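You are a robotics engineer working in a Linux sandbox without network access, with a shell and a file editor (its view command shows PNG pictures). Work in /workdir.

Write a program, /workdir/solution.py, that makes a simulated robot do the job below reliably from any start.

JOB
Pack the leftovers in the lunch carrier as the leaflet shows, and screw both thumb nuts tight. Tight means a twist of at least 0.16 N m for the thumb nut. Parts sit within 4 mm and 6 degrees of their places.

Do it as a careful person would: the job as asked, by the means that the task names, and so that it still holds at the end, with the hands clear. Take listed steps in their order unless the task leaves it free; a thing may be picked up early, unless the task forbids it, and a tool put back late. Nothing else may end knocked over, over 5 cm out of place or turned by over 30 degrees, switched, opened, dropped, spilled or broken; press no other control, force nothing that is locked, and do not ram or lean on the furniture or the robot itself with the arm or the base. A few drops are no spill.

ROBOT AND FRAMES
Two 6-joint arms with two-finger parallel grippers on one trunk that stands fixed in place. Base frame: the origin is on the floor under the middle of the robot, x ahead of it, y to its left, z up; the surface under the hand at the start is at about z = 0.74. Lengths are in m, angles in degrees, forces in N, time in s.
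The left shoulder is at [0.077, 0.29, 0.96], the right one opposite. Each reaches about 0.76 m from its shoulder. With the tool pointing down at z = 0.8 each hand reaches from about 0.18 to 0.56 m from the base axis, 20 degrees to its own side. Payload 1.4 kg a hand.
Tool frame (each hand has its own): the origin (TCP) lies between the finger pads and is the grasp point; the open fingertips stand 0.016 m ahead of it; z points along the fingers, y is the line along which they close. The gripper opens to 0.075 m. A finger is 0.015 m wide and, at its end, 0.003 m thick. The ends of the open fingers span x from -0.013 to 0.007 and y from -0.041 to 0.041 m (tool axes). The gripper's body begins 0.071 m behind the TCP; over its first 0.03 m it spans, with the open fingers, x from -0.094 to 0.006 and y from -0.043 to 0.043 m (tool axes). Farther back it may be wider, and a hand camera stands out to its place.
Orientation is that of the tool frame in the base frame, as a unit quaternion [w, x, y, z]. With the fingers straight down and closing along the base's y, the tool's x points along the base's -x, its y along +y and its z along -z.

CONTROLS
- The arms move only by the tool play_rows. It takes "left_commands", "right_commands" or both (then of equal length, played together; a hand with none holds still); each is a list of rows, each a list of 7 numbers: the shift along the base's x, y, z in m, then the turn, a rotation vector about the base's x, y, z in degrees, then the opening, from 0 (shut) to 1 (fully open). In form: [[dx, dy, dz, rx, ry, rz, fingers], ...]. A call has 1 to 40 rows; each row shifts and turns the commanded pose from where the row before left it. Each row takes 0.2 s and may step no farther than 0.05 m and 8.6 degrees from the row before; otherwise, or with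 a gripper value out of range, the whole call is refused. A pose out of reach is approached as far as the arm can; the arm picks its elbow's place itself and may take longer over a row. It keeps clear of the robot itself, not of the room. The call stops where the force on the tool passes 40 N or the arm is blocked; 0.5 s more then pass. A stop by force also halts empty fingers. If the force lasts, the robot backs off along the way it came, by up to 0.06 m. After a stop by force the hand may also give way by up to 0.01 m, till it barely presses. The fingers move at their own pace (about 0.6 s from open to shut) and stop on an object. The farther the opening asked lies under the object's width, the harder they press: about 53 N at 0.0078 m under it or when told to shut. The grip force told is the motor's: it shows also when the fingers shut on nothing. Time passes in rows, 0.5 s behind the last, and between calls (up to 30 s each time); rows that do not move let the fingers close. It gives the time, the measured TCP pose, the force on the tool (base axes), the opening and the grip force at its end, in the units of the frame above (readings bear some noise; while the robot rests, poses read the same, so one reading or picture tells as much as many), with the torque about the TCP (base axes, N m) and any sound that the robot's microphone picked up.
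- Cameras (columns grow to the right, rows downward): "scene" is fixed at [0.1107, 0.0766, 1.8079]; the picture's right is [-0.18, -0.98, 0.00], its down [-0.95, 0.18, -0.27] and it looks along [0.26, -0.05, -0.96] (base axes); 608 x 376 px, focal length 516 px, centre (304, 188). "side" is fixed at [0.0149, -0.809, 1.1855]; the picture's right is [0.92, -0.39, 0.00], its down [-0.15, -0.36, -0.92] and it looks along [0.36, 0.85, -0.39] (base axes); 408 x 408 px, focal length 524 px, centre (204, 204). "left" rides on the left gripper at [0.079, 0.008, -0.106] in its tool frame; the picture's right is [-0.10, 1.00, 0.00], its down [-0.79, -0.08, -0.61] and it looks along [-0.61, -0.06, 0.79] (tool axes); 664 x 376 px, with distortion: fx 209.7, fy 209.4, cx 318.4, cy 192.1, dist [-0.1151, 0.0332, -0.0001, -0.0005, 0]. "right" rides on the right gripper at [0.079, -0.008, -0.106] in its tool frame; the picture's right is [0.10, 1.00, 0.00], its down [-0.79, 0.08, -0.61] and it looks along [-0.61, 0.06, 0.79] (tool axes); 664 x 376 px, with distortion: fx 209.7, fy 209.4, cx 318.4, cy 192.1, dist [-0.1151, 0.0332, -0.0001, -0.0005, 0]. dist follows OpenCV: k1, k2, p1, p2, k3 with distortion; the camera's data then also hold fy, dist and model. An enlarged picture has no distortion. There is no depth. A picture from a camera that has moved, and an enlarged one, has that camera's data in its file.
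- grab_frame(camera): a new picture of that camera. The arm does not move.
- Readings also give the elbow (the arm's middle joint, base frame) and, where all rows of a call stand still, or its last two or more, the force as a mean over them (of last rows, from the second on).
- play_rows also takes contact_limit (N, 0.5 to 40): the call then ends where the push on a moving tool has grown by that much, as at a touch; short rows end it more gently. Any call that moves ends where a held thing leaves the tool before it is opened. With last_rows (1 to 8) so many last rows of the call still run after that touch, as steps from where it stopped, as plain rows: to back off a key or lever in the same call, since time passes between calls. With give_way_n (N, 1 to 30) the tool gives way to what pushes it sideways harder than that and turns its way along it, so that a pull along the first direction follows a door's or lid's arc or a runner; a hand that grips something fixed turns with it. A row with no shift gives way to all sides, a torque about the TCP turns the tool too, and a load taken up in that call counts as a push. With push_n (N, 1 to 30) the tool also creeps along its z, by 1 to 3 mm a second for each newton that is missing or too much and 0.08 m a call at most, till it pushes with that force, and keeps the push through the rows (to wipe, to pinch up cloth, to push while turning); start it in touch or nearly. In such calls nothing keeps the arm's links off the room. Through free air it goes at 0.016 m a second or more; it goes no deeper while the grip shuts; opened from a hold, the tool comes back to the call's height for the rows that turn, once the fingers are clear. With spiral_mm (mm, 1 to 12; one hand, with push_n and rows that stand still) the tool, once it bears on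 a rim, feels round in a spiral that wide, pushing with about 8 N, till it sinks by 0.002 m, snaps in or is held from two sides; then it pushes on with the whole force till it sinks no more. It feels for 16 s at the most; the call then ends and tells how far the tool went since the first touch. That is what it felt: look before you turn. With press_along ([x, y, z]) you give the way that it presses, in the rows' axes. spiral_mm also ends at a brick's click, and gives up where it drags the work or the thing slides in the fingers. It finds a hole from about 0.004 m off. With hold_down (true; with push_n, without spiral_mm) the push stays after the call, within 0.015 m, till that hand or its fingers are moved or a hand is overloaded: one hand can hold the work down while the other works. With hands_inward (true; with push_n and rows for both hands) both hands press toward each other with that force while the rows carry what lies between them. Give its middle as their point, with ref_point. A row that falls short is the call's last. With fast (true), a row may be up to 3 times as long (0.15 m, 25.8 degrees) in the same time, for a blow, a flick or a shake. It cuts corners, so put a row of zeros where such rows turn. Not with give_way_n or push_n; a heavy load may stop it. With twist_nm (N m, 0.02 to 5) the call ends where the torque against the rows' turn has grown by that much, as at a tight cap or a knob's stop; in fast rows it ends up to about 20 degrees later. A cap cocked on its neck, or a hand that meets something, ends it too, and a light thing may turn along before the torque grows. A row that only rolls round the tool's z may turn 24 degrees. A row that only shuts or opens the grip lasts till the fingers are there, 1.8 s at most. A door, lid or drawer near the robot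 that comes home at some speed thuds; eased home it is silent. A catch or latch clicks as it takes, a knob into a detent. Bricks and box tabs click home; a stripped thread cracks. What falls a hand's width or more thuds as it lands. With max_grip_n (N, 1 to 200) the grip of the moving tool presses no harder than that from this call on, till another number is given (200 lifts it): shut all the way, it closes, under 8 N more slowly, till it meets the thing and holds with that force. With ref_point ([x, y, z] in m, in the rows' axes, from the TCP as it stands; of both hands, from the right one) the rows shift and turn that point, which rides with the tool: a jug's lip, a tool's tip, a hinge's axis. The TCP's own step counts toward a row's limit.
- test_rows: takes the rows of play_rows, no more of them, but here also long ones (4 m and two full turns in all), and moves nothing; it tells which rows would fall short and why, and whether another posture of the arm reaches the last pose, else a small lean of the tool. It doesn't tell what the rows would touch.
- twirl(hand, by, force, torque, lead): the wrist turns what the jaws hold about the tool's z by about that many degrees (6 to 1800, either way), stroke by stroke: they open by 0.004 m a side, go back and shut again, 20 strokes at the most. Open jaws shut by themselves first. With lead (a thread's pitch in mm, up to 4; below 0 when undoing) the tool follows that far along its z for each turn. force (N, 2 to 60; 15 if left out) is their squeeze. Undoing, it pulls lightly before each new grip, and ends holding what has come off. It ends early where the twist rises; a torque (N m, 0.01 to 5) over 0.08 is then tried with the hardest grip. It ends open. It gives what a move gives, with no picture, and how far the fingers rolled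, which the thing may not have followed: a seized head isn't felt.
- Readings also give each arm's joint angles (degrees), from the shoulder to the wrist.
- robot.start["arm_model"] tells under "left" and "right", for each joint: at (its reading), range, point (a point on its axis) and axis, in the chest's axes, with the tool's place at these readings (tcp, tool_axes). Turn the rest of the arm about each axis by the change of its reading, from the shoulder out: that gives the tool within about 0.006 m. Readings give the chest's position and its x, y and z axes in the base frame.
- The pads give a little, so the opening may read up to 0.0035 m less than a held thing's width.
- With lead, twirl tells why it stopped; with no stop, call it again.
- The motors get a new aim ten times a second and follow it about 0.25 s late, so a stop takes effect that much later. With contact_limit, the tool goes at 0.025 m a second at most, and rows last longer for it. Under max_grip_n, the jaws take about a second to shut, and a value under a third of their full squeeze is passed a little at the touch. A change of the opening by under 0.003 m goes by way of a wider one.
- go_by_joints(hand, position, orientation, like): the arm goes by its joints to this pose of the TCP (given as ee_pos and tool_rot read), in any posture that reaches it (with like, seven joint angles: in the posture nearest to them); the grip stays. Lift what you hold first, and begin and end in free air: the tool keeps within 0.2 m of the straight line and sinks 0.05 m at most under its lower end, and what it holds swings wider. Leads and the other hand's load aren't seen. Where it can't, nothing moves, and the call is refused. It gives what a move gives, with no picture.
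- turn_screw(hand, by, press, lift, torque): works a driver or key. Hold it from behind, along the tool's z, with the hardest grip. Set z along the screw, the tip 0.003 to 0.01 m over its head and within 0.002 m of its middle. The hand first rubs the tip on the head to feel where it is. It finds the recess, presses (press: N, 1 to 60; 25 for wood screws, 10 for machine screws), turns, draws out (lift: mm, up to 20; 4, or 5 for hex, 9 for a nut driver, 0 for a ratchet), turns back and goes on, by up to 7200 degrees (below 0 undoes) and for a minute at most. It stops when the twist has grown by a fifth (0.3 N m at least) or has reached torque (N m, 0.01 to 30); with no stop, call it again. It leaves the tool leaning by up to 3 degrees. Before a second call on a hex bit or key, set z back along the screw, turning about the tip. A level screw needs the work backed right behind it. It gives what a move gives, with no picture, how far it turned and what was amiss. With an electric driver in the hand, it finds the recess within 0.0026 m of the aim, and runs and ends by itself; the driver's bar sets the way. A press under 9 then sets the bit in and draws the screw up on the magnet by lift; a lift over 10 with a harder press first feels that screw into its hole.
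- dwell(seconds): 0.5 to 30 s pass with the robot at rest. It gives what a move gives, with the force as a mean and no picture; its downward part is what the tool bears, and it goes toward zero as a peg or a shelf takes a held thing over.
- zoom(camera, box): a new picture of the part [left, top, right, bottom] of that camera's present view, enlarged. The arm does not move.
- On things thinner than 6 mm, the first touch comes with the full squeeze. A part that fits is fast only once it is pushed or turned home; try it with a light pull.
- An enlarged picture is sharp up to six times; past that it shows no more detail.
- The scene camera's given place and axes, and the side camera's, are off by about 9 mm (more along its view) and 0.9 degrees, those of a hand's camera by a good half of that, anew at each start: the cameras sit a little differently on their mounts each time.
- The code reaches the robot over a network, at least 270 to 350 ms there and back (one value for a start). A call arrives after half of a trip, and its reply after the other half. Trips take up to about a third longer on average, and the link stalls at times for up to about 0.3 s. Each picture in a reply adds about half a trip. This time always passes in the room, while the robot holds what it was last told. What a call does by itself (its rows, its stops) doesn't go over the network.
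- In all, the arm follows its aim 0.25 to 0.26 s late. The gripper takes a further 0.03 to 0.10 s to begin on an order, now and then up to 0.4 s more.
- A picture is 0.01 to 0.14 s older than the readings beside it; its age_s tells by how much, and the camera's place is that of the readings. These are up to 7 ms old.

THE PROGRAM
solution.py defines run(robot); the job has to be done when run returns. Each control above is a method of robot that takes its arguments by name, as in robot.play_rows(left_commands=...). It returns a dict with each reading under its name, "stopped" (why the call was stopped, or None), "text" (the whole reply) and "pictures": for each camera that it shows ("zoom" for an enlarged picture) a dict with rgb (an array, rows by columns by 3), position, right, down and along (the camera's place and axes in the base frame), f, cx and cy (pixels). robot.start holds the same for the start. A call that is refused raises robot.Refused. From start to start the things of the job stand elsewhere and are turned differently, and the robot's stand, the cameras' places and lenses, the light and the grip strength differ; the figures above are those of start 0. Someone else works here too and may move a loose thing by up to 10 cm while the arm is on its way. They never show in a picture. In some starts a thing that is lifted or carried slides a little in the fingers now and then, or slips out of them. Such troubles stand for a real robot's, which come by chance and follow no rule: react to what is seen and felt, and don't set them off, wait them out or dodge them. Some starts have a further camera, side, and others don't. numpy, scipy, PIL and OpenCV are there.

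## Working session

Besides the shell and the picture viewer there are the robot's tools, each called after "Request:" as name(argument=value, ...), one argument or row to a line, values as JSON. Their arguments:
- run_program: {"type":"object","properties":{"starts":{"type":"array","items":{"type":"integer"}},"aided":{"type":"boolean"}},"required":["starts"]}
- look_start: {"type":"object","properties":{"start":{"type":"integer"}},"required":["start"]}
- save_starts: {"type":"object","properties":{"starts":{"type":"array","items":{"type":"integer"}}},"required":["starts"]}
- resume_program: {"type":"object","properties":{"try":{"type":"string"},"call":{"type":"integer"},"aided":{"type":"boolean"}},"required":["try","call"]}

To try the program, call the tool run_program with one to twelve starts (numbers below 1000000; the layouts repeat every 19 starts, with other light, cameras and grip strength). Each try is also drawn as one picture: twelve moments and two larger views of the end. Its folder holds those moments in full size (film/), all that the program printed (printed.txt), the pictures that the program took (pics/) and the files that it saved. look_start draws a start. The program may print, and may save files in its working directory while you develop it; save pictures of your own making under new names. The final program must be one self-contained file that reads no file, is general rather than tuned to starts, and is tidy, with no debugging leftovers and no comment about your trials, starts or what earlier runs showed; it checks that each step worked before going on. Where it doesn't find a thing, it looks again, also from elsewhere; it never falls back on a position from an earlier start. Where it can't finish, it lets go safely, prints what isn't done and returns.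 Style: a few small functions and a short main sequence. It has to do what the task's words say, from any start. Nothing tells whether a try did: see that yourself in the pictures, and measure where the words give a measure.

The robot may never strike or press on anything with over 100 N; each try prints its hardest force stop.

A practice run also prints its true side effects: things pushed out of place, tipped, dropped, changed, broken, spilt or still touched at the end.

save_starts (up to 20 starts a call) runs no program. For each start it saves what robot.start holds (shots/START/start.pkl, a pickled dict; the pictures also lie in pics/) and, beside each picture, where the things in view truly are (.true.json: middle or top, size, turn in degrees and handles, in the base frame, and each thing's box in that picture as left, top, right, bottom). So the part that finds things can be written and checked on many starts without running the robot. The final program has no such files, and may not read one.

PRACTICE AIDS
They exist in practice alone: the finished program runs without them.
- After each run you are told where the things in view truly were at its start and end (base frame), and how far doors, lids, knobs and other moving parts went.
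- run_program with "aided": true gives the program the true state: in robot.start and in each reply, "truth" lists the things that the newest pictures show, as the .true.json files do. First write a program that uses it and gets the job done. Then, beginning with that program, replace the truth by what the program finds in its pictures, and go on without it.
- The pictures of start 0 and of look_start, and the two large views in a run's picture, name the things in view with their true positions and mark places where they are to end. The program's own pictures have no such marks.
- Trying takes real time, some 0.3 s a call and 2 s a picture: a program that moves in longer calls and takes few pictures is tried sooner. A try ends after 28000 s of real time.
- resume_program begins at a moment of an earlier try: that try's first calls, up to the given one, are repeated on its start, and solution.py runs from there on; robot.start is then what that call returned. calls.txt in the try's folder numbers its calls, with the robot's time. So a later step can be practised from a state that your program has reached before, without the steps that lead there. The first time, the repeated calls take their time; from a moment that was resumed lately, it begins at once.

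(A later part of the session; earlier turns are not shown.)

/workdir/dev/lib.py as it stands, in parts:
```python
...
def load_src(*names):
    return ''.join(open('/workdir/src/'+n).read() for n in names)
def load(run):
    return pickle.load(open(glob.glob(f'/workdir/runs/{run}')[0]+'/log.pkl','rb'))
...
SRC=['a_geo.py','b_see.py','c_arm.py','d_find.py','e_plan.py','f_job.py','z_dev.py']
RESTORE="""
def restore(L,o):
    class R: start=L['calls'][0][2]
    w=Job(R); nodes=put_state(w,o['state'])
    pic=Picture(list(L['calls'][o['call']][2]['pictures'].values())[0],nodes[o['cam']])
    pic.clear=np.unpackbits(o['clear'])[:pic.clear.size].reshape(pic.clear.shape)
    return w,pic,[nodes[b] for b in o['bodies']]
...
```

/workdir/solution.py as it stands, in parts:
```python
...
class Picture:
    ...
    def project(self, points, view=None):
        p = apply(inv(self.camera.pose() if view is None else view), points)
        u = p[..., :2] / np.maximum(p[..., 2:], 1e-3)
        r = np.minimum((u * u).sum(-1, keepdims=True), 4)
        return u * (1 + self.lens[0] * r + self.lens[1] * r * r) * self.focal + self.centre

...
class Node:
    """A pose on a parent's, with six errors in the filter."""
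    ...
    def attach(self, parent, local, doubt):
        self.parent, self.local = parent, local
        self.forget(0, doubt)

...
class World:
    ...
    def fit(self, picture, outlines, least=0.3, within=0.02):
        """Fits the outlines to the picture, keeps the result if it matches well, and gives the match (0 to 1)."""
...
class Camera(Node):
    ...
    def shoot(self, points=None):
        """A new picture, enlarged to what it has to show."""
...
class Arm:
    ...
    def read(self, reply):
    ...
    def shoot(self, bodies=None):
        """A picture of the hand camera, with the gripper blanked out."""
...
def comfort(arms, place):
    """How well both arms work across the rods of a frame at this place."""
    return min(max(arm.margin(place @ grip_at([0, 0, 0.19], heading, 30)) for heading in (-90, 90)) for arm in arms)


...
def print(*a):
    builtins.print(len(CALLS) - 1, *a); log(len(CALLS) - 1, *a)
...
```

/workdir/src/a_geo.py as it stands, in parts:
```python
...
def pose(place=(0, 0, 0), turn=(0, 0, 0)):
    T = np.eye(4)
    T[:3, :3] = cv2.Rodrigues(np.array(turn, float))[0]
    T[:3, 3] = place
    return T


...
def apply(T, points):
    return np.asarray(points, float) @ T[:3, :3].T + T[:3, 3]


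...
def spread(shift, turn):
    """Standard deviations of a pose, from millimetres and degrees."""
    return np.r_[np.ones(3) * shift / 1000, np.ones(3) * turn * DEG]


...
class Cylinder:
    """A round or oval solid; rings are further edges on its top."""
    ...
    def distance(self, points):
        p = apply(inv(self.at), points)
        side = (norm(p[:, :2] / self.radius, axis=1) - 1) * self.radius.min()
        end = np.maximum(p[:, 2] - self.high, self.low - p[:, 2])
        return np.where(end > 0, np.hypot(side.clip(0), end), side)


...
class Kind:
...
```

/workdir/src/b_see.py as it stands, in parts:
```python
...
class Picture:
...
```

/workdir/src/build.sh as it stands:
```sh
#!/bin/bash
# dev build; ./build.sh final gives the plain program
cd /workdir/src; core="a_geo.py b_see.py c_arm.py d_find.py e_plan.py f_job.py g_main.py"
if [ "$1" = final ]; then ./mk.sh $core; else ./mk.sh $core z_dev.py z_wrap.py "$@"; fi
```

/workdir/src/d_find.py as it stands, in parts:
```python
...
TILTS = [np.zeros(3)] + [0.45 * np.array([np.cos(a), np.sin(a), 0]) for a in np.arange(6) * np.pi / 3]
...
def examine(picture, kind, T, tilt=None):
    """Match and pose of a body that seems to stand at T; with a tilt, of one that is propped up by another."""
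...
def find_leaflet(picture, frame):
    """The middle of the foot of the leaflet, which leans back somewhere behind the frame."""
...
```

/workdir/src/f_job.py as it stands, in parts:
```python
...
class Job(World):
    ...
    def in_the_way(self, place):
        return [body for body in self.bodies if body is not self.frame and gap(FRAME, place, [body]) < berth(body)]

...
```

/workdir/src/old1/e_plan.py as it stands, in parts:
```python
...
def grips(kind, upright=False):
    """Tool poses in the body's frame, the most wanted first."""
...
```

Request:
run_program(
  starts=[90,100,101,102,103,104,105,106,107,108,110,111],
  aided=true,
)

```text
start 90: the program ran to its end; ended at 1479 s after 445 calls; force stops 0; side effects: none; picture: runs/029_start90/film.png
truly, at the start (base frame, m): carrier frame middle [0.464, -0.01, 0.821], turned -90.0 degrees; fried rice tier middle [0.414, 0.398, 0.762], turned -20.0 degrees; chicken tier middle [0.482, 0.173, 0.762], turned -93.0 degrees; broccoli tier middle [0.341, 0.164, 0.762], turned -94.0 degrees; inner lid middle [0.34, -0.158, 0.747], turned -89.0 degrees; inner lid middle [0.363, -0.28, 0.747], turned -91.0 degrees; carrier cover middle [0.479, -0.187, 0.762], turned -89.0 degrees; thumb nut middle [0.349, -0.013, 0.748], turned 38.0 degrees; thumb nut middle [0.426, 0.282, 0.748], turned 5.0 degrees; carrier leaflet middle [0.608, -0.01, 0.888], turned -90.0 degrees
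truly, at the end (base frame, m): carrier frame middle [0.463, -0.009, 0.821], turned -95.0 degrees; fried rice tier middle [0.463, -0.009, 0.771], turned -94.0 degrees; chicken tier middle [0.463, -0.009, 0.817], turned -94.0 degrees; broccoli tier middle [0.462, -0.009, 0.862], turned -95.0 degrees; inner lid middle [0.463, -0.01, 0.788], turned -64.0 degrees; inner lid middle [0.463, -0.009, 0.833], turned -35.0 degrees; carrier cover middle [0.462, -0.009, 0.906], turned -95.0 degrees; thumb nut middle [0.458, -0.068, 0.897], turned 19.0 degrees; thumb nut middle [0.467, 0.051, 0.896], turned 48.0 degrees; short log middle [0.404, -0.63, 0.754], turned -3.0 degrees; window log middle [0.334, -0.76, 0.754], turned -92.0 degrees; door log middle [0.394, -0.76, 0.754], turned -87.0 degrees; window log middle [0.459, -0.76, 0.754], turned -88.0 degrees
445 Done.

start 100: the program ran to its end; ended at 1452 s after 431 calls; force stops 0; side effects: none; picture: runs/029_start100/film.png
truly, at the start (base frame, m): carrier frame middle [0.464, -0.01, 0.821], turned -90.0 degrees; fried rice tier middle [0.558, 0.354, 0.762], turned -44.0 degrees; chicken tier middle [0.482, 0.165, 0.762], turned -88.0 degrees; broccoli tier middle [0.357, 0.187, 0.762], turned -83.0 degrees; inner lid middle [0.339, -0.138, 0.747], turned -94.0 degrees; inner lid middle [0.415, -0.36, 0.747], turned 118.0 degrees; carrier cover middle [0.475, -0.211, 0.762], turned -90.0 degrees; thumb nut middle [0.347, -0.045, 0.748], turned 107.0 degrees; thumb nut middle [0.297, 0.017, 0.748], turned 169.0 degrees; carrier leaflet middle [0.608, -0.01, 0.888], turned -90.0 degrees
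truly, at the end (base frame, m): carrier frame middle [0.464, -0.009, 0.821], turned -98.0 degrees; fried rice tier middle [0.465, -0.009, 0.771], turned -98.0 degrees; chicken tier middle [0.464, -0.009, 0.817], turned -98.0 degrees; broccoli tier middle [0.464, -0.009, 0.862], turned -98.0 degrees; inner lid middle [0.464, -0.009, 0.788], turned -73.0 degrees; inner lid middle [0.463, -0.009, 0.833], turned 139.0 degrees; carrier cover middle [0.464, -0.009, 0.906], turned -98.0 degrees; thumb nut middle [0.456, -0.068, 0.897], turned 67.0 degrees; thumb nut middle [0.473, 0.051, 0.896], turned -103.0 degrees; short log middle [0.404, -0.63, 0.754], turned -3.0 degrees; window log middle [0.334, -0.76, 0.754], turned -92.0 degrees; door log middle [0.394, -0.76, 0.754], turned -87.0 degrees; window log middle [0.459, -0.76, 0.754], turned -88.0 degrees
193 Trouble: the nut is not where it was
431 Done.

start 101: the program ran to its end; ended at 1549 s after 480 calls; force stops 0; side effects: none; picture: runs/029_start101/film.png
truly, at the start (base frame, m): carrier frame middle [0.514, -0.01, 0.821], turned -90.0 degrees; fried rice tier middle [0.566, 0.338, 0.762], turned 12.0 degrees; chicken tier middle [0.529, 0.182, 0.762], turned -96.0 degrees; broccoli tier middle [0.396, 0.161, 0.762], turned -98.0 degrees; inner lid middle [0.391, -0.198, 0.747], turned -103.0 degrees; inner lid middle [0.406, -0.378, 0.747], turned 88.0 degrees; carrier cover middle [0.528, -0.193, 0.762], turned -86.0 degrees; thumb nut middle [0.359, 0.023, 0.748], turned -106.0 degrees; thumb nut middle [0.406, 0.01, 0.748], turned 103.0 degrees; carrier leaflet middle [0.658, -0.01, 0.888], turned -90.0 degrees
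truly, at the end (base frame, m): carrier frame middle [0.513, -0.01, 0.821], turned -94.0 degrees; fried rice tier middle [0.513, -0.009, 0.771], turned -94.0 degrees; chicken tier middle [0.513, -0.011, 0.817], turned -94.0 degrees; broccoli tier middle [0.513, -0.01, 0.862], turned -94.0 degrees; inner lid middle [0.513, -0.011, 0.788], turned -79.0 degrees; inner lid middle [0.512, -0.012, 0.833], turned 143.0 degrees; carrier cover middle [0.513, -0.01, 0.906], turned -94.0 degrees; thumb nut middle [0.508, -0.07, 0.896], turned 57.0 degrees; thumb nut middle [0.517, 0.05, 0.897], turned 125.0 degrees; short log middle [0.454, -0.63, 0.754], turned -3.0 degrees; window log middle [0.384, -0.76, 0.754], turned -92.0 degrees; door log middle [0.444, -0.76, 0.754], turned -87.0 degrees
480 Done.

start 102: the program ran to its end; ended at 1455 s after 459 calls; force stops 0; side effects: none; picture: runs/029_start102/film.png
truly, at the start (base frame, m): carrier frame middle [0.493, 0.05, 0.821], turned -90.0 degrees; fried rice tier middle [0.471, 0.408, 0.762], turned 163.0 degrees; chicken tier middle [0.53, 0.244, 0.762], turned -91.0 degrees; broccoli tier middle [0.379, 0.226, 0.762], turned -168.0 degrees; inner lid middle [0.381, -0.164, 0.747], turned 140.0 degrees; inner lid middle [0.395, -0.336, 0.747], turned -128.0 degrees; carrier cover middle [0.521, -0.139, 0.762], turned -85.0 degrees; thumb nut middle [0.359, 0.054, 0.748], turned -28.0 degrees; thumb nut middle [0.38, -0.032, 0.748], turned 34.0 degrees; carrier leaflet middle [0.658, 0.04, 0.888], turned -90.0 degrees
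truly, at the end (base frame, m): carrier frame middle [0.474, 0.018, 0.821], turned -105.0 degrees; fried rice tier middle [0.473, 0.017, 0.771], turned 75.0 degrees; chicken tier middle [0.474, 0.018, 0.817], turned -105.0 degrees; broccoli tier middle [0.474, 0.018, 0.862], turned 75.0 degrees; inner lid middle [0.474, 0.017, 0.788], turned 172.0 degrees; inner lid middle [0.474, 0.018, 0.833], turned -98.0 degrees; carrier cover middle [0.474, 0.017, 0.906], turned -105.0 degrees; thumb nut middle [0.49, 0.076, 0.896], turned 88.0 degrees; thumb nut middle [0.458, -0.04, 0.897], turned 50.0 degrees; window log middle [0.384, -0.71, 0.754], turned -92.0 degrees; short log middle [0.454, -0.58, 0.754], turned -3.0 degrees; door log middle [0.444, -0.71, 0.754], turned -87.0 degrees
196 Trouble: the right arm was stopped: stopped in row 6 (right hand): the held thing left the tool; the commanded pose is now the measured one
459 Done.

start 103: the program ran to its end; ended at 1430 s after 428 calls; force stops 0; side effects: none; picture: runs/029_start103/film.png
truly, at the start (base frame, m): carrier frame middle [0.464, -0.01, 0.821], turned -90.0 degrees; fried rice tier middle [0.491, 0.37, 0.762], turned -25.0 degrees; chicken tier middle [0.485, 0.164, 0.762], turned -91.0 degrees; broccoli tier middle [0.349, 0.171, 0.762], turned -99.0 degrees; inner lid middle [0.345, -0.161, 0.747], turned -80.0 degrees; inner lid middle [0.497, -0.375, 0.747], turned 76.0 degrees; carrier cover middle [0.474, -0.18, 0.762], turned -90.0 degrees; thumb nut middle [0.321, 0.053, 0.748], turned -35.0 degrees; thumb nut middle [0.358, -0.044, 0.748], turned -30.0 degrees; carrier leaflet middle [0.611, 0.061, 0.888], turned -90.0 degrees
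truly, at the end (base frame, m): carrier frame middle [0.461, -0.007, 0.821], turned -98.0 degrees; fried rice tier middle [0.461, -0.007, 0.771], turned -98.0 degrees; chicken tier middle [0.461, -0.007, 0.817], turned -98.0 degrees; broccoli tier middle [0.46, -0.007, 0.862], turned -98.0 degrees; inner lid middle [0.462, -0.008, 0.788], turned -58.0 degrees; inner lid middle [0.46, -0.007, 0.833], turned 84.0 degrees; carrier cover middle [0.461, -0.007, 0.906], turned -98.0 degrees; thumb nut middle [0.469, 0.053, 0.896], turned 39.0 degrees; thumb nut middle [0.453, -0.066, 0.897], turned -68.0 degrees; short log middle [0.404, -0.63, 0.754], turned -3.0 degrees; window log middle [0.334, -0.76, 0.754], turned -92.0 degrees; door log middle [0.394, -0.76, 0.754], turned -87.0 degrees; window log middle [0.459, -0.76, 0.754], turned -88.0 degrees
23 Trouble: the red tier is not where it was
428 Done.

start 104: the program ran to its end; ended at 1557 s after 492 calls; force stops 0; side effects: none; picture: runs/029_start104/film.png
truly, at the start (base frame, m): carrier frame middle [0.521, -0.01, 0.821], turned -87.0 degrees; fried rice tier middle [0.5, 0.369, 0.762], turned 180.0 degrees; chicken tier middle [0.529, 0.175, 0.762], turned -85.0 degrees; broccoli tier middle [0.389, 0.162, 0.762], turned -99.0 degrees; inner lid middle [0.377, -0.135, 0.747], turned 92.0 degrees; inner lid middle [0.444, -0.397, 0.747], turned -49.0 degrees; carrier cover middle [0.532, -0.221, 0.762], turned -89.0 degrees; thumb nut middle [0.382, 0.058, 0.748], turned 176.0 degrees; thumb nut middle [0.418, -0.018, 0.748], turned 60.0 degrees; carrier leaflet middle [0.663, -0.039, 0.888], turned -89.0 degrees
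truly, at the end (base frame, m): carrier frame middle [0.462, 0.004, 0.821], turned -100.0 degrees; fried rice tier middle [0.462, 0.003, 0.771], turned 81.0 degrees; chicken tier middle [0.462, 0.003, 0.817], turned -99.0 degrees; broccoli tier middle [0.461, 0.003, 0.862], turned -100.0 degrees; inner lid middle [0.463, 0.003, 0.788], turned 98.0 degrees; inner lid middle [0.463, 0.002, 0.833], turned -44.0 degrees; carrier cover middle [0.461, 0.003, 0.906], turned -99.0 degrees; thumb nut middle [0.472, 0.063, 0.896], turned -137.0 degrees; thumb nut middle [0.452, -0.056, 0.897], turned -21.0 degrees; short log middle [0.454, -0.63, 0.754], turned -3.0 degrees; window log middle [0.384, -0.76, 0.754], turned -92.0 degrees; door log middle [0.444, -0.76, 0.754], turned -87.0 degrees
492 Done.

start 105: the program ran to its end; ended at 1409 s after 432 calls; force stops 0; side effects: none; picture: runs/029_start105/film.png
truly, at the start (base frame, m): carrier frame middle [0.46, 0.004, 0.821], turned -89.0 degrees; fried rice tier middle [0.515, 0.378, 0.762], turned 32.0 degrees; chicken tier middle [0.456, 0.208, 0.762], turned -87.0 degrees; broccoli tier middle [0.301, 0.25, 0.762], turned 93.0 degrees; inner lid middle [0.358, -0.155, 0.747], turned -93.0 degrees; inner lid middle [0.364, -0.353, 0.747], turned 2.0 degrees; carrier cover middle [0.482, -0.188, 0.762], turned -86.0 degrees; thumb nut middle [0.366, 0.403, 0.748], turned 49.0 degrees; thumb nut middle [0.302, -0.043, 0.748], turned 14.0 degrees; carrier leaflet middle [0.608, -0.01, 0.888], turned -90.0 degrees
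truly, at the end (base frame, m): carrier frame middle [0.459, 0.004, 0.821], turned -93.0 degrees; fried rice tier middle [0.46, 0.005, 0.771], turned -94.0 degrees; chicken tier middle [0.459, 0.005, 0.817], turned -94.0 degrees; broccoli tier middle [0.459, 0.005, 0.862], turned 86.0 degrees; inner lid middle [0.46, 0.004, 0.788], turned -67.0 degrees; inner lid middle [0.459, 0.004, 0.833], turned 73.0 degrees; carrier cover middle [0.459, 0.004, 0.906], turned -93.0 degrees; thumb nut middle [0.463, 0.064, 0.896], turned 92.0 degrees; thumb nut middle [0.456, -0.055, 0.897], turned -40.0 degrees; short log middle [0.404, -0.63, 0.754], turned -3.0 degrees; window log middle [0.334, -0.76, 0.754], turned -92.0 degrees; door log middle [0.394, -0.76, 0.754], turned -87.0 degrees; window log middle [0.459, -0.76, 0.754], turned -88.0 degrees
432 Done.

start 106: the program ran to its end; ended at 1009 s after 322 calls; force stops 0; side effects: none; picture: runs/029_start106/film.png
truly, at the start (base frame, m): carrier frame middle [0.526, 0.026, 0.821], turned -89.0 degrees; fried rice tier middle [0.456, 0.392, 0.762], turned 13.0 degrees; chicken tier middle [0.532, 0.215, 0.762], turned -88.0 degrees; broccoli tier middle [0.409, 0.225, 0.762], turned -93.0 degrees; inner lid middle [0.386, -0.066, 0.747], turned -82.0 degrees; inner lid middle [0.402, -0.241, 0.747], turned -84.0 degrees; carrier cover middle [0.529, -0.169, 0.762], turned 96.0 degrees; thumb nut middle [0.432, 0.043, 0.748], turned 62.0 degrees; thumb nut middle [0.412, 0.108, 0.748], turned 5.0 degrees; carrier leaflet middle [0.664, 0.041, 0.888], turned -91.0 degrees
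truly, at the end (base frame, m): carrier frame middle [0.484, 0.013, 0.821], turned -93.0 degrees; fried rice tier middle [0.485, 0.014, 0.772], turned -93.0 degrees; chicken tier middle [0.484, 0.013, 0.817], turned -93.0 degrees; broccoli tier middle [-0.014, 0.224, 0.068], turned -72.0 degrees; inner lid middle [0.484, 0.014, 0.788], turned -71.0 degrees; inner lid middle [0.484, 0.013, 0.834], turned -59.0 degrees; carrier cover middle [0.529, -0.169, 0.762], turned 96.0 degrees; thumb nut middle [0.382, 0.044, 0.748], turned 61.0 degrees; thumb nut middle [0.412, 0.108, 0.748], turned 5.0 degrees; window log middle [0.384, -0.71, 0.754], turned -92.0 degrees; short log middle [0.454, -0.58, 0.754], turned -3.0 degrees; door log middle [0.444, -0.71, 0.754], turned -87.0 degrees; window log middle [0.509, -0.71, 0.754], turned -88.0 degrees
194 Trouble: the left arm was stopped: stopped in row 1 (left hand): the held thing left the tool; the commanded pose is now the measured one
217 Trouble: the green tier is not to be seen
238 Trouble: the green tier is not to be seen
259 Trouble: the green tier is not to be seen
280 Trouble: the green tier is not to be seen
301 Trouble: the green tier is not to be seen
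322 Trouble: the green tier is not to be seen
322 Not done: packing the green tier, packing the cover, putting on a nut, putting on a nut, running nut 1 down, tightening nut 2, tightening nut 1, tightening nut 2

start 107: the program ran to its end; ended at 1450 s after 465 calls; force stops 0; side effects: none; picture: runs/029_start107/film.png
truly, at the start (base frame, m): carrier frame middle [0.464, 0.09, 0.821], turned -90.0 degrees; fried rice tier middle [0.478, 0.448, 0.762], turned 72.0 degrees; chicken tier middle [0.482, 0.265, 0.762], turned -88.0 degrees; broccoli tier middle [0.351, 0.277, 0.762], turned -98.0 degrees; inner lid middle [0.344, -0.087, 0.747], turned -88.0 degrees; inner lid middle [0.372, -0.285, 0.747], turned 105.0 degrees; carrier cover middle [0.472, -0.071, 0.762], turned -90.0 degrees; thumb nut middle [0.302, 0.166, 0.748], turned -65.0 degrees; thumb nut middle [0.604, -0.183, 0.748], turned 156.0 degrees; carrier leaflet middle [0.61, 0.087, 0.888], turned -90.0 degrees
truly, at the end (base frame, m): carrier frame middle [0.388, 0.049, 0.821], turned -104.0 degrees; fried rice tier middle [0.387, 0.049, 0.771], turned -104.0 degrees; chicken tier middle [0.388, 0.049, 0.817], turned -104.0 degrees; broccoli tier middle [0.387, 0.049, 0.862], turned 76.0 degrees; inner lid middle [0.388, 0.049, 0.788], turned -86.0 degrees; inner lid middle [0.389, 0.049, 0.833], turned 135.0 degrees; carrier cover middle [0.388, 0.049, 0.906], turned -104.0 degrees; thumb nut middle [0.373, -0.009, 0.897], turned -51.0 degrees; thumb nut middle [0.402, 0.108, 0.896], turned -177.0 degrees; window log middle [0.334, -0.66, 0.754], turned -92.0 degrees; short log middle [0.404, -0.53, 0.754], turned -3.0 degrees; door log middle [0.394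, -0.66, 0.754], turned -87.0 degrees; window log middle [0.459, -0.66, 0.754], turned -88.0 degrees
465 Done.

start 108: the program ran to its end; ended at 1558 s after 474 calls; force stops 0; side effects: none; picture: runs/029_start108/film.png
truly, at the start (base frame, m): carrier frame middle [0.474, 0.007, 0.821], turned -94.0 degrees; fried rice tier middle [0.56, 0.343, 0.762], turned 75.0 degrees; chicken tier middle [0.49, 0.175, 0.762], turned 90.0 degrees; broccoli tier middle [0.337, 0.193, 0.762], turned -105.0 degrees; inner lid middle [0.331, -0.209, 0.747], turned 107.0 degrees; inner lid middle [0.396, -0.355, 0.747], turned -153.0 degrees; carrier cover middle [0.462, -0.182, 0.762], turned -84.0 degrees; thumb nut middle [0.328, 0.072, 0.748], turned 132.0 degrees; thumb nut middle [0.315, -0.015, 0.748], turned 101.0 degrees; carrier leaflet middle [0.608, -0.01, 0.888], turned -90.0 degrees
truly, at the end (base frame, m): carrier frame middle [0.475, 0.01, 0.821], turned -105.0 degrees; fried rice tier middle [0.475, 0.009, 0.771], turned -105.0 degrees; chicken tier middle [0.475, 0.01, 0.817], turned 75.0 degrees; broccoli tier middle [0.474, 0.01, 0.862], turned -105.0 degrees; inner lid middle [0.474, 0.009, 0.788], turned 151.0 degrees; inner lid middle [0.475, 0.01, 0.833], turned -110.0 degrees; carrier cover middle [0.475, 0.009, 0.906], turned -105.0 degrees; thumb nut middle [0.491, 0.068, 0.896], turned 166.0 degrees; thumb nut middle [0.459, -0.048, 0.897], turned 39.0 degrees; short log middle [0.404, -0.63, 0.754], turned -3.0 degrees; window log middle [0.334, -0.76, 0.754], turned -92.0 degrees; door log middle [0.394, -0.76, 0.754], turned -87.0 degrees; window log middle [0.459, -0.76, 0.754], turned -88.0 degrees
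76 Trouble: the lid is not where it was
474 Done.

start 110: the program ran to its end; ended at 1510 s after 467 calls; force stops 0; side effects: none; picture: runs/029_start110/film.png
truly, at the start (base frame, m): carrier frame middle [0.464, -0.01, 0.821], turned -90.0 degrees; fried rice tier middle [0.366, 0.362, 0.762], turned -59.0 degrees; chicken tier middle [0.482, 0.165, 0.762], turned -88.0 degrees; broccoli tier middle [0.33, 0.162, 0.762], turned 47.0 degrees; inner lid middle [0.332, -0.057, 0.747], turned -158.0 degrees; inner lid middle [0.393, -0.363, 0.747], turned -34.0 degrees; carrier cover middle [0.475, -0.187, 0.762], turned -91.0 degrees; thumb nut middle [0.53, 0.316, 0.748], turned 24.0 degrees; thumb nut middle [0.383, -0.188, 0.748], turned -35.0 degrees; carrier leaflet middle [0.608, -0.01, 0.888], turned -90.0 degrees
truly, at the end (base frame, m): carrier frame middle [0.46, -0.009, 0.821], turned -101.0 degrees; fried rice tier middle [0.46, -0.009, 0.771], turned -101.0 degrees; chicken tier middle [0.46, -0.009, 0.817], turned -101.0 degrees; broccoli tier middle [0.461, -0.009, 0.862], turned -101.0 degrees; inner lid middle [0.46, -0.009, 0.788], turned -142.0 degrees; inner lid middle [0.46, -0.009, 0.833], turned 14.0 degrees; carrier cover middle [0.46, -0.009, 0.906], turned -101.0 degrees; thumb nut middle [0.448, -0.068, 0.896], turned 53.0 degrees; thumb nut middle [0.472, 0.05, 0.897], turned -62.0 degrees; short log middle [0.404, -0.63, 0.754], turned -3.0 degrees; window log middle [0.334, -0.76, 0.754], turned -92.0 degrees; door log middle [0.394, -0.76, 0.754], turned -87.0 degrees; window log middle [0.459, -0.76, 0.754], turned -88.0 degrees
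467 Done.

start 111: the program ran to its end; ended at 1550 s after 487 calls; force stops 0; side effects: none; picture: runs/029_start111/film.png
truly, at the start (base frame, m): carrier frame middle [0.462, -0.024, 0.821], turned -93.0 degrees; fried rice tier middle [0.329, 0.363, 0.762], turned 152.0 degrees; chicken tier middle [0.481, 0.2, 0.762], turned -92.0 degrees; broccoli tier middle [0.348, 0.144, 0.762], turned -90.0 degrees; inner lid middle [0.304, -0.13, 0.747], turned 53.0 degrees; inner lid middle [0.318, -0.339, 0.747], turned 35.0 degrees; carrier cover middle [0.471, -0.192, 0.762], turned -90.0 degrees; thumb nut middle [0.311, -0.018, 0.748], turned 115.0 degrees; thumb nut middle [0.367, -0.235, 0.748], turned -76.0 degrees; carrier leaflet middle [0.617, 0.007, 0.888], turned -90.0 degrees
truly, at the end (base frame, m): carrier frame middle [0.46, -0.024, 0.821], turned -100.0 degrees; fried rice tier middle [0.461, -0.024, 0.771], turned 80.0 degrees; chicken tier middle [0.461, -0.024, 0.817], turned -100.0 degrees; broccoli tier middle [0.46, -0.025, 0.862], turned -100.0 degrees; inner lid middle [0.46, -0.024, 0.788], turned -63.0 degrees; inner lid middle [0.46, -0.025, 0.833], turned -36.0 degrees; carrier cover middle [0.46, -0.024, 0.906], turned -100.0 degrees; thumb nut middle [0.45, -0.083, 0.897], turned 60.0 degrees; thumb nut middle [0.471, 0.035, 0.896], turned -9.0 degrees; short log middle [0.404, -0.63, 0.754], turned -3.0 degrees; window log middle [0.334, -0.76, 0.754], turned -92.0 degrees; door log middle [0.394, -0.76, 0.754], turned -87.0 degrees; window log middle [0.459, -0.76, 0.754], turned -88.0 degrees
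487 Done.
```

View /workdir/runs/029_start106/film.png

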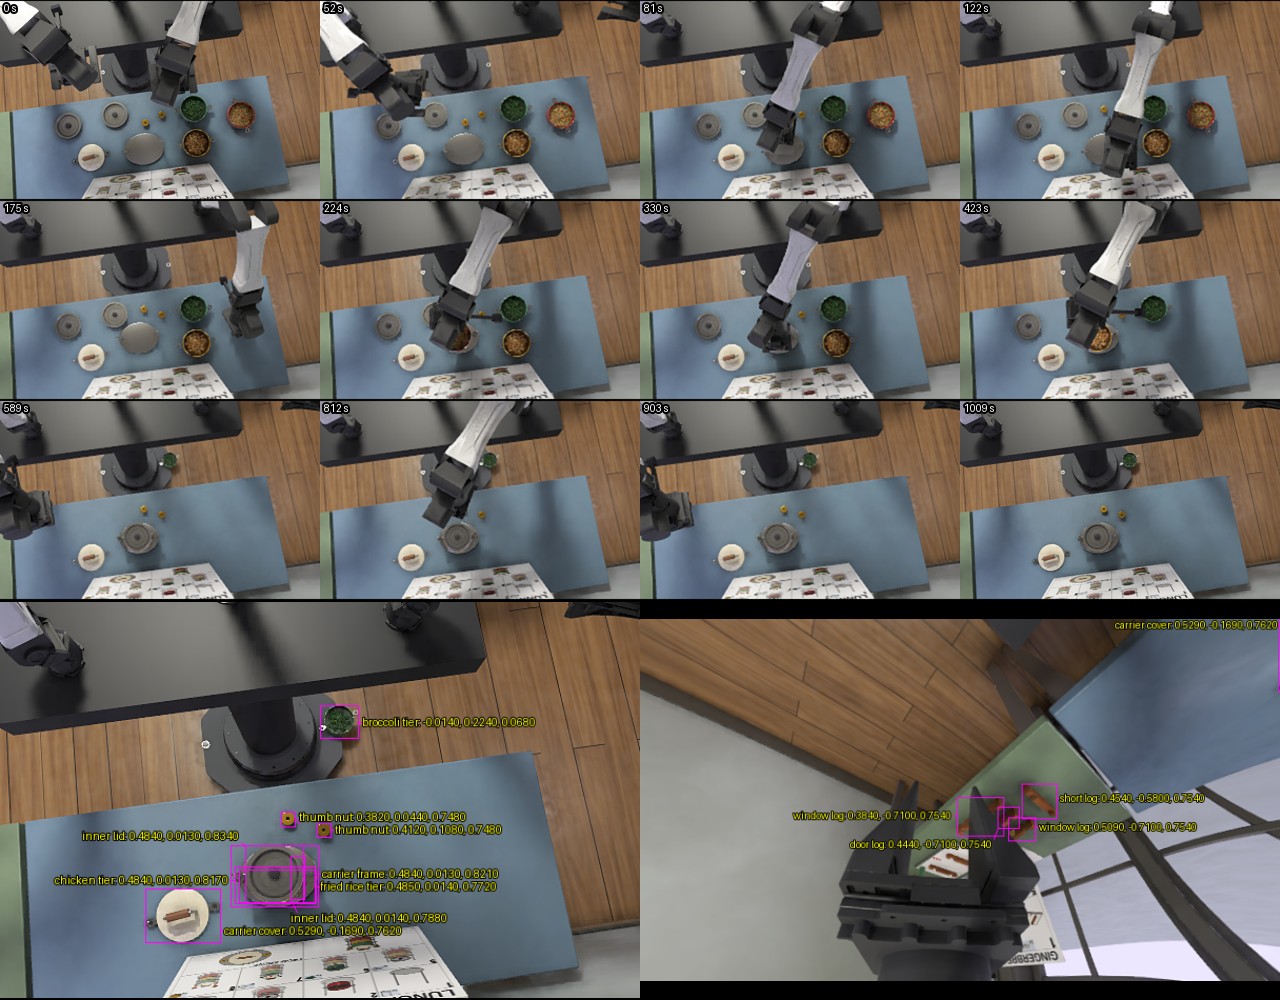

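```bash
cd /workdir; awk '{n=($1=="##"||$1=="!")?$2:$1} n+0>=165 && n+0<=220' runs/029_start106/notes.txt; sed -n 180,200p runs/029_start106/calls.txt | cut -c1-200
```

```text
165  451s lifted    err  -0.9   0.5  -0.7 r -0.1  0.4  0.1 m 70 | z 0.764 t 1 xy [ -84 -255] y -84 est 0.7645 t 0.7 w 16.5
171  465s align     err   1.8  -0.5   1.5 r -0.1 -0.3  0.0 m 59 59 64 | z 0.919 t 1 xy [1 1] y -58 est 0.9204 t 0.7 w 16.5
175  476s align     err  -0.3  -0.6  -2.6 r -0.3  0.3  0.5 m 63 70 | z 0.844 t 0 xy [0 0] y -58 est 0.8443 t 0.5 w 16.5
177  481s lower     err   0.7  -0.7   0.3 r -0.2 -0.4  0.2 m 77 68 | z 0.828 t 1 xy [1 0] y -59 est 0.8282 t 0.7 w 16.5
181  489s released  err  -0.2  -0.1  -1.2 r  0.3  0.3 -0.1 m 78 62 | z 0.827 t 0 xy [0 0] y -59 est 0.8267 t 0.1 w 40.3
## 181 pack green tier 
189  519s at grip   err  -1.0  -0.2   0.1 r  0.1  0.1  0.1 m 71 72 | z 0.740 t 0 xy [-75 212] y -93 est 0.7400 t 0.1 w 22.5
192  522s lifted    err  -1.6  -0.7  -0.6 r -1.3  0.3  0.0 m 73 | z 0.767 t 1 xy [-76 211] y -93 est 0.7681 t 1.7 w 4.4
  ! 193 play_rows None [('heard', 'thud, thud')]
  ! 194 play_rows stopped in row 1 (left hand): the held thing left the tool; the commanded pose is now the measured one []
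194 Trouble: the left arm was stopped: stopped in row 1 (left hand): the held thing left the tool; the commanded pose is now the measured one
217 Trouble: the green tier is not to be seen
180 488.9 s play_rows
181 489.3 s zoom
182 492.4 s play_rows
183 499.2 s play_rows
184 506.2 s play_rows
185 510.4 s play_rows
186 510.7 s zoom
187 514.3 s play_rows
188 514.7 s zoom
189 519.0 s play_rows
190 520.5 s play_rows
191 522.5 s play_rows
192 522.9 s zoom
193 525.6 s play_rows
194 526.7 s play_rows
195 528.2 s play_rows
196 535.1 s play_rows
197 535.5 s zoom
198 536.0 s zoom
199 536.7 s zoom
200 552.0 s play_rows
```

```bash
cd /workdir; for s in 90 100 101 102 103 104 105 107 108 110 111; do echo "== $s: $(grep -c 'at grip' runs/029_start$s/notes.txt) approaches; heard: $(grep -o "heard', '[a-z, ]*" runs/029_start$s/notes.txt | tr '\n' ';')"; awk '/^screw/{if(l)print l; l=""} / c 0.0 /{l=$0} END{print l}' runs/029_start$s/notes.txt | cut -c1-110; done
```

```text
== 90: 12 approaches; heard: 
390 c 0.0 0.44  5.0  1.1  1.2 hd -24.3 w 23.8 Tz 0.53 | 0.888 50 fr [0.464, -0.009] -93 cov 1 
424 c 0.0 0.42 -2.4  4.3  1.1 hd 83.9 w 23.2 Tz 0.51 | 0.889 19 fr [0.463, -0.009] -94 cov 0 
439 c 0.0 0.42  3.6  1.0  1.6 hd -19.6 w 23.0 Tz 0.51 | 0.888 48 fr [0.463, -0.009] -95 cov 0 
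== 100: 12 approaches; heard: 
373 c 0.0 0.45  6.6  4.5 -0.6 hd -79.4 w 23.4 Tz 0.54 | 0.888 -100 fr [0.466, -0.008] -95 cov 1 
408 c 0.0 0.48 -3.2  3.0  0.2 hd 86.6 w 23.3 Tz 0.61 | 0.889 67 fr [0.464, -0.009] -98 cov 0 
425 c 0.0 0.42  2.7  1.5 -0.2 hd -36.9 w 23.1 Tz 0.51 | 0.888 -103 fr [0.464, -0.009] -98 cov 0 
== 101: 12 approaches; heard: 
419 c 0.0 0.44 -1.8  1.8  1.2 hd 77.9 w 23.5 Tz 0.57 | 0.888 60 fr [0.514, -0.01] -91 cov 1 
454 c 0.0 0.42  1.1  3.1 -0.1 hd 10.3 w 23.6 Tz 0.53 | 0.889 126 fr [0.513, -0.01] -93 cov 0 
475 c 0.0 0.55 -3.8  0.0 -2.1 hd 76.7 w 23.3 Tz 0.67 | 0.888 57 fr [0.513, -0.01] -94 cov 0 
== 102: 14 approaches; heard: 
401 c 0.0 0.43  5.2  1.8  0.1 hd -68.1 w 23.5 Tz 0.52 | 0.888 91 fr [0.475, 0.017] -102 cov 1 
435 c 0.0 0.44 -2.3  1.5  1.1 hd 72.6 w 23.2 Tz 0.56 | 0.889 52 fr [0.475, 0.016] -103 cov 0 
453 c 0.0 0.47  2.4  1.4 -1.4 hd -24.7 w 23.4 Tz 0.56 | 0.888 88 fr [0.474, 0.018] -105 cov 0 
== 103: 13 approaches; heard: 
368 c 0.0 0.48  4.1  5.2 -0.1 hd -28.1 w 23.3 Tz 0.56 | 0.888 42 fr [0.463, -0.007] -94 cov 1 
405 c 0.0 0.54 -4.4  2.2  0.9 hd 87.2 w 23.7 Tz 0.67 | 0.889 -67 fr [0.461, -0.007] -97 cov 0 
422 c 0.0 0.46  3.0  0.5  1.0 hd -28.6 w 23.3 Tz 0.54 | 0.888 39 fr [0.461, -0.007] -98 cov 0 
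== 104: 14 approaches; heard: 
432 c 0.0 0.51 -0.6  3.8  1.1 hd -20.7 w 23.1 Tz 0.60 | 0.888 -133 fr [0.464, 0.005] -95 cov 1 
470 c 0.0 0.42 -6.1  0.4  0.4 hd 89.0 w 23.2 Tz 0.57 | 0.889 -21 fr [0.462, 0.003] -99 cov 0 
486 c 0.0 0.45 -0.6  1.3 -0.2 hd -25.1 w 23.2 Tz 0.54 | 0.888 -137 fr [0.462, 0.004] -99 cov 0 
== 105: 12 approaches; heard: 
374 c 0.0 0.51 -4.0  5.0 -2.1 hd -28.5 w 23.9 Tz 0.59 | 0.888 95 fr [0.46, 0.005] -91 cov 1 
409 c 0.0 0.44 -2.6  2.1  1.3 hd 69.1 w 23.6 Tz 0.57 | 0.889 -40 fr [0.46, 0.004] -93 cov 0 
426 c 0.0 0.42 -1.9  2.2  0.2 hd -21.8 w 23.0 Tz 0.50 | 0.888 92 fr [0.459, 0.004] -93 cov 0 
== 107: 13 approaches; heard: 
400 c 0.0 0.51  4.2  3.6  0.4 hd -15.2 w 23.3 Tz 0.61 | 0.888 -172 fr [0.389, 0.05] -99 cov 1 
440 c 0.0 0.48 -4.7  1.5  0.1 hd 105.3 w 23.8 Tz 0.59 | 0.889 -49 fr [0.389, 0.048] -102 cov 0 
459 c 0.0 0.44  3.0  1.0 -0.8 hd -30.5 w 24.5 Tz 0.54 | 0.888 -177 fr [0.388, 0.049] -104 cov 0 
== 108: 13 approaches; heard: 
411 c 0.0 0.44  8.7  7.5 -2.0 hd -81.5 w 23.4 Tz 0.55 | 0.888 170 fr [0.476, 0.011] -101 cov 1 
451 c 0.0 0.52 -4.3  0.4  0.0 hd 103.8 w 23.2 Tz 0.64 | 0.889 39 fr [0.476, 0.01] -104 cov 0 
469 c 0.0 0.43  0.9  0.7 -0.3 hd -1.9 w 24.4 Tz 0.54 | 0.888 166 fr [0.475, 0.01] -105 cov 0 
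== 110: 12 approaches; heard: 
403 c 0.0 0.43 -2.7  2.6  2.8 hd 79.9 w 23.0 Tz 0.55 | 0.888 59 fr [0.462, -0.01] -95 cov 1 
440 c 0.0 0.51  3.7  2.6  0.9 hd -84.6 w 23.4 Tz 0.62 | 0.889 -59 fr [0.462, -0.008] -98 cov 0 
459 c 0.0 0.43 -6.6 -3.6 -0.8 hd 72.8 w 23.3 Tz 0.55 | 0.888 53 fr [0.46, -0.009] -101 cov 0 
== 111: 13 approaches; heard: 
428 c 0.0 0.46  4.7  1.0  2.6 hd -27.5 w 22.7 Tz 0.54 | 0.888 -4 fr [0.462, -0.023] -95 cov 1 
464 c 0.0 0.51 -4.3  1.6  0.2 hd 78.7 w 23.6 Tz 0.63 | 0.889 61 fr [0.461, -0.025] -99 cov 0 
481 c 0.0 0.48  2.3  1.3  0.8 hd -32.6 w 22.9 Tz 0.56 | 0.888 -9 fr [0.46, -0.024] -100 cov 0 
```

```bash
cd /workdir/src; ./build.sh final; cd ..; wc solution.py; awk 'length>125{print FILENAME": "FNR": "length}' solution.py; python3 -m pyflakes solution.py 2>&1 | head; python3 - <<'E'
import ast,re,collections
src=open('/workdir/solution.py').read()
t=ast.parse(src)
names=collections.Counter(re.findall(r'[A-Za-z_][A-Za-z_0-9]*',src))
for n in ast.walk(t):
    if isinstance(n,(ast.FunctionDef,ast.ClassDef)) and names[n.name]<2: print('unused def',n.name)
    if isinstance(n,ast.Name) and isinstance(n.ctx,ast.Store) and names[n.id]<2: print('unused',n.id)
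    if isinstance(n,ast.Attribute) and isinstance(n.ctx,ast.Store) and names[n.attr]<2: print('unused attr',n.attr)
    if isinstance(n,ast.arg) and names[n.arg]<2: print('unused arg',n.arg)
fs=[(n.end_lineno-n.lineno+1,n.name) for n in ast.walk(t) if isinstance(n,ast.FunctionDef)]
print(len(fs),sorted(fs)[-8:])
E
grep -n -i -E 'open\(|truth|pickle|debug|start [0-9]|trial' solution.py
```

```text
 1223  7648 60836 solution.py
solution.py: 678: 133
python3.13: No module named pyflakes
unused def run
unused def __str__
130 [(17, 'screw'), (18, 'examine'), (18, 'move'), (18, 'play'), (20, 'stroke'), (21, 'locate'), (21, 'survey'), (23, 'guesses')]
654:def best_yaw(trial, body, picture):
657:        edges = trial.visible(body, picture)
661:        pixels, normals, _, _ = trial.linearise(picture, {body: edges})
671:    trial, view = World(), copy.copy(picture)
672:    view.camera = Node(trial, None, picture.camera.pose(), spread(0, 0))
673:    body = Node(trial, None, T, spread([3, 3, 0.2], [0.1, 0.1, 4]), kind)
678:        body.attach(Node(trial, None, sight @ pose([0, 0, 0.03], tilt), spread([2, 2, 15], [9, 9, 0])), inv(sight) @ T, spread(0, 0))
681:        if trial.observe(view, [body], least=0) < kind.match - 0.1:
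685:        body.local = best_yaw(trial, body, view)
686:    return trial.observe(view, [body], least=0) - 0.03 * (tilt is not None), body.pose()
```

```bash
cd /workdir; awk 'length>120{print FNR": "length": "$0}' solution.py
```

```text
155: 122: COVER = Kind('cover', [Cylinder(0.048, 0, 0.0045), Cylinder(0.0074, -0.02, 0.02, pose([0, 0, 0.0363], [0, np.pi / 2, 0]))]
678: 133:         body.attach(Node(trial, None, sight @ pose([0, 0, 0.03], tilt), spread([2, 2, 15], [9, 9, 0])), inv(sight) @ T, spread(0, 0))
694: 121:             match, T = max((examine(picture, kind, guess, tilt) for tilt in [None] + TILTS * fallen), key=lambda s: s[0])
706: 125:     along = picture.project(places.mean(0) + edges + np.tile(sides, (30, 1)) / 100) - picture.project(places.mean(0) + edges)
713: 121:     return min([solid.distance(apply(inv(body.pose()), points)).min() for body in bodies for solid in body.solids] + [1])
923: 122:             self.leaflet, self.table = find_leaflet(self.scene.shoot(), self.frame.pose()), (points.min(0), points.max(0))
1022: 125:         places.sort(key=lambda T: len(self.in_the_way(T)) + norm((T - self.frame.pose())[:2, 3]) - comfort(self.arms, T) / 2)
1069: 121:         parts = [body for body in self.bodies if body.kind is kind and body not in self.packed and body.pose()[2, 3] > 0]
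1082: 123:         """An arm, grip and turn that take the body to the seat. If none does so with ease, it goes by way of the table."""
1201: 125:         """Does a step; after a trouble it lets go, looks at everything anew and tries again, with ever more varied grips."""
```

```bash
cd /workdir/src; mkdir -p old4; cp [a-g]_*.py old4/; python3 - <<'E'
import re
def sub(f, old, new):
    s=open(f).read(); assert s.count(old)==1,(f,old,s.count(old)); open(f,'w').write(s.replace(old,new))
s=open('d_find.py').read(); open('d_find.py','w').write(re.sub(r'\btrial\b','sketch',s))
sub('a_geo.py',"""COVER = Kind('cover', [Cylinder(0.048, 0, 0.0045), Cylinder(0.0074, -0.02, 0.02, pose([0, 0, 0.0363], [0, np.pi / 2, 0]))]
""","""HANDLE = Cylinder(0.0074, -0.02, 0.02, pose([0, 0, 0.0363], [0, np.pi / 2, 0]))
COVER = Kind('cover', [Cylinder(0.048, 0, 0.0045), HANDLE]
""")
sub('d_find.py',"""        body.attach(Node(sketch, None, sight @ pose([0, 0, 0.03], tilt), spread([2, 2, 15], [9, 9, 0])), inv(sight) @ T, spread(0, 0))
""","""        prop = Node(sketch, None, sight @ pose([0, 0, 0.03], tilt), spread([2, 2, 15], [9, 9, 0]))
        body.attach(prop, inv(sight) @ T, spread(0, 0))
""")
sub('d_find.py',"""            match, T = max((examine(picture, kind, guess, tilt) for tilt in [None] + TILTS * fallen), key=lambda s: s[0])
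""","""            fits = [examine(picture, kind, guess, tilt) for tilt in [None] + TILTS * fallen]
            match, T = max(fits, key=lambda fit: fit[0])
""")
sub('d_find.py',"""    along = picture.project(places.mean(0) + edges + np.tile(sides, (30, 1)) / 100) - picture.project(places.mean(0) + edges)
""","""    outline = places.mean(0) + edges
    along = picture.project(outline + np.tile(sides, (30, 1)) / 100) - picture.project(outline)
""")
sub('d_find.py',"""    return min([solid.distance(apply(inv(body.pose()), points)).min() for body in bodies for solid in body.solids] + [1])
""","""    return min([s.distance(apply(inv(body.pose()), points)).min() for body in bodies for s in body.solids] + [1])
""")
sub('f_job.py',"""            self.leaflet, self.table = find_leaflet(self.scene.shoot(), self.frame.pose()), (points.min(0), points.max(0))
""","""            self.leaflet = find_leaflet(self.scene.shoot(), self.frame.pose())
            self.table = points.min(0), points.max(0)
""")
sub('f_job.py',"""        places.sort(key=lambda T: len(self.in_the_way(T)) + norm((T - self.frame.pose())[:2, 3]) - comfort(self.arms, T) / 2)
""","""        here = self.frame.pose()
        places.sort(key=lambda T: len(self.in_the_way(T)) + norm((T - here)[:2, 3]) - comfort(self.arms, T) / 2)
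""")
sub('f_job.py',"""        parts = [body for body in self.bodies if body.kind is kind and body not in self.packed and body.pose()[2, 3] > 0]
""","""        parts = [b for b in self.bodies if b.kind is kind and b not in self.packed and b.pose()[2, 3] > 0]
""")
sub('f_job.py',"An arm, grip and turn that take the body to the seat. If none does so with ease, it goes by way of the table.","An arm, grip and turn that take the body to the seat, if need be by way of another place on the table.")
sub('f_job.py',"Does a step; after a trouble it lets go, looks at everything anew and tries again, with ever more varied grips.","Does a step; after a trouble it lets go, looks at everything anew and tries again with other grips.")
E
./build.sh final; cd ..; awk 'length>120{print FNR": "length": "$0}' solution.py; python3 -c "
import importlib.util as u; s=u.spec_from_file_location('s','/workdir/solution.py'); m=u.module_from_spec(s); import sys; sys.modules['s']=m; s.loader.exec_module(m); print('ok')"; cat dev/resurvey.py | head -40
```

```text
ok
# offline: repeats the scene part of every logged survey and compares with the truth
from lib import *
exec(load_src(*SRC)); exec(RESTORE)
for run in sys.argv[1:]:
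    L=load(run); C=L['calls']
    firsts=[i for i in range(len(C)-2) if all(C[i+k][0]=='zoom' and C[i+k][1].get('camera')=='scene' for k in range(3))][:4]
    for c in firsts:
        o=[o for o in L['obs'] if o['call']>=c and o['cam']=='scene'][0]
        w,_,_=restore(L,o)
        pics=[Picture(C[c+k][2]['pictures']['zoom'],w.scene) for k in range(3)]
        loose=[b for b in w.bodies if not b.parent]
        if len(w.carrier())>1 and w.find_carrier(pics): loose.remove(w.frame)
        missing=locate(w,pics,loose); truth=[t for k in range(3) for t in C[c+k][2]['truth']]
        errs=[round(1000*min(norm(b.pose()[:2,3]-t['centre'][:2]) for t in truth if t['name']==NAME[str(b)])) for b in w.bodies if b not in missing and not b.parent]
        print(run,c,'packed',len(w.carrier())-1,'missing',[str(b) for b in missing],errs)
```

```bash
cd /workdir/dev; cat lib.py | head -40; timeout 500 python3 resurvey.py 029_start102 029_start107 2>&1 | tail; cat > t60.py <<'E'
from lib import *
exec(load_src(*SRC)); exec(RESTORE)
L=load('029_start107'); C=L['calls']
c=[i for i,x in enumerate(C) if x[0]=='grab_frame' and x[1]['camera']=='scene'][0]
o=[o for o in L['obs'] if o['call']>c][0]
w,_,_=restore(L,o)
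print(find_leaflet(Picture(C[c][2]['pictures']['scene'],w.scene),w.frame.pose()), w.leaflet)
E
python3 t60.py
```

```text
import pickle,sys,time,glob,json,os
sys.path.insert(0,'/workdir/dev')
from mont import mont
def load_src(*names):
    return ''.join(open('/workdir/src/'+n).read() for n in names)
def load(run):
    return pickle.load(open(glob.glob(f'/workdir/runs/{run}')[0]+'/log.pkl','rb'))
def pics(L):
    return [(i,list(r['pictures'].values())[0]) for i,(n,k,r) in enumerate(L['calls']) if n in('zoom','grab_frame')]
SRC=['a_geo.py','b_see.py','c_arm.py','d_find.py','e_plan.py','f_job.py','z_dev.py']
RESTORE="""
def restore(L,o):
    class R: start=L['calls'][0][2]
    w=Job(R); nodes=put_state(w,o['state'])
    pic=Picture(list(L['calls'][o['call']][2]['pictures'].values())[0],nodes[o['cam']])
    pic.clear=np.unpackbits(o['clear'])[:pic.clear.size].reshape(pic.clear.shape)
    return w,pic,[nodes[b] for b in o['bodies']]
"""
-1 029_start102 3 packed 0 missing [] [25, 26, 24, 27, 27, 26, 25, 25, 24]
-1 029_start102 200 packed 5 missing [] [13, 10, 10, 8]
-1 029_start107 3 packed 0 missing [] [13, 13, 11, 13, 18, 13, 13, 15, 11]
-1 [0.56370778 0.08688621 0.74001659] [0.56370778 0.08688621 0.74001659]
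```

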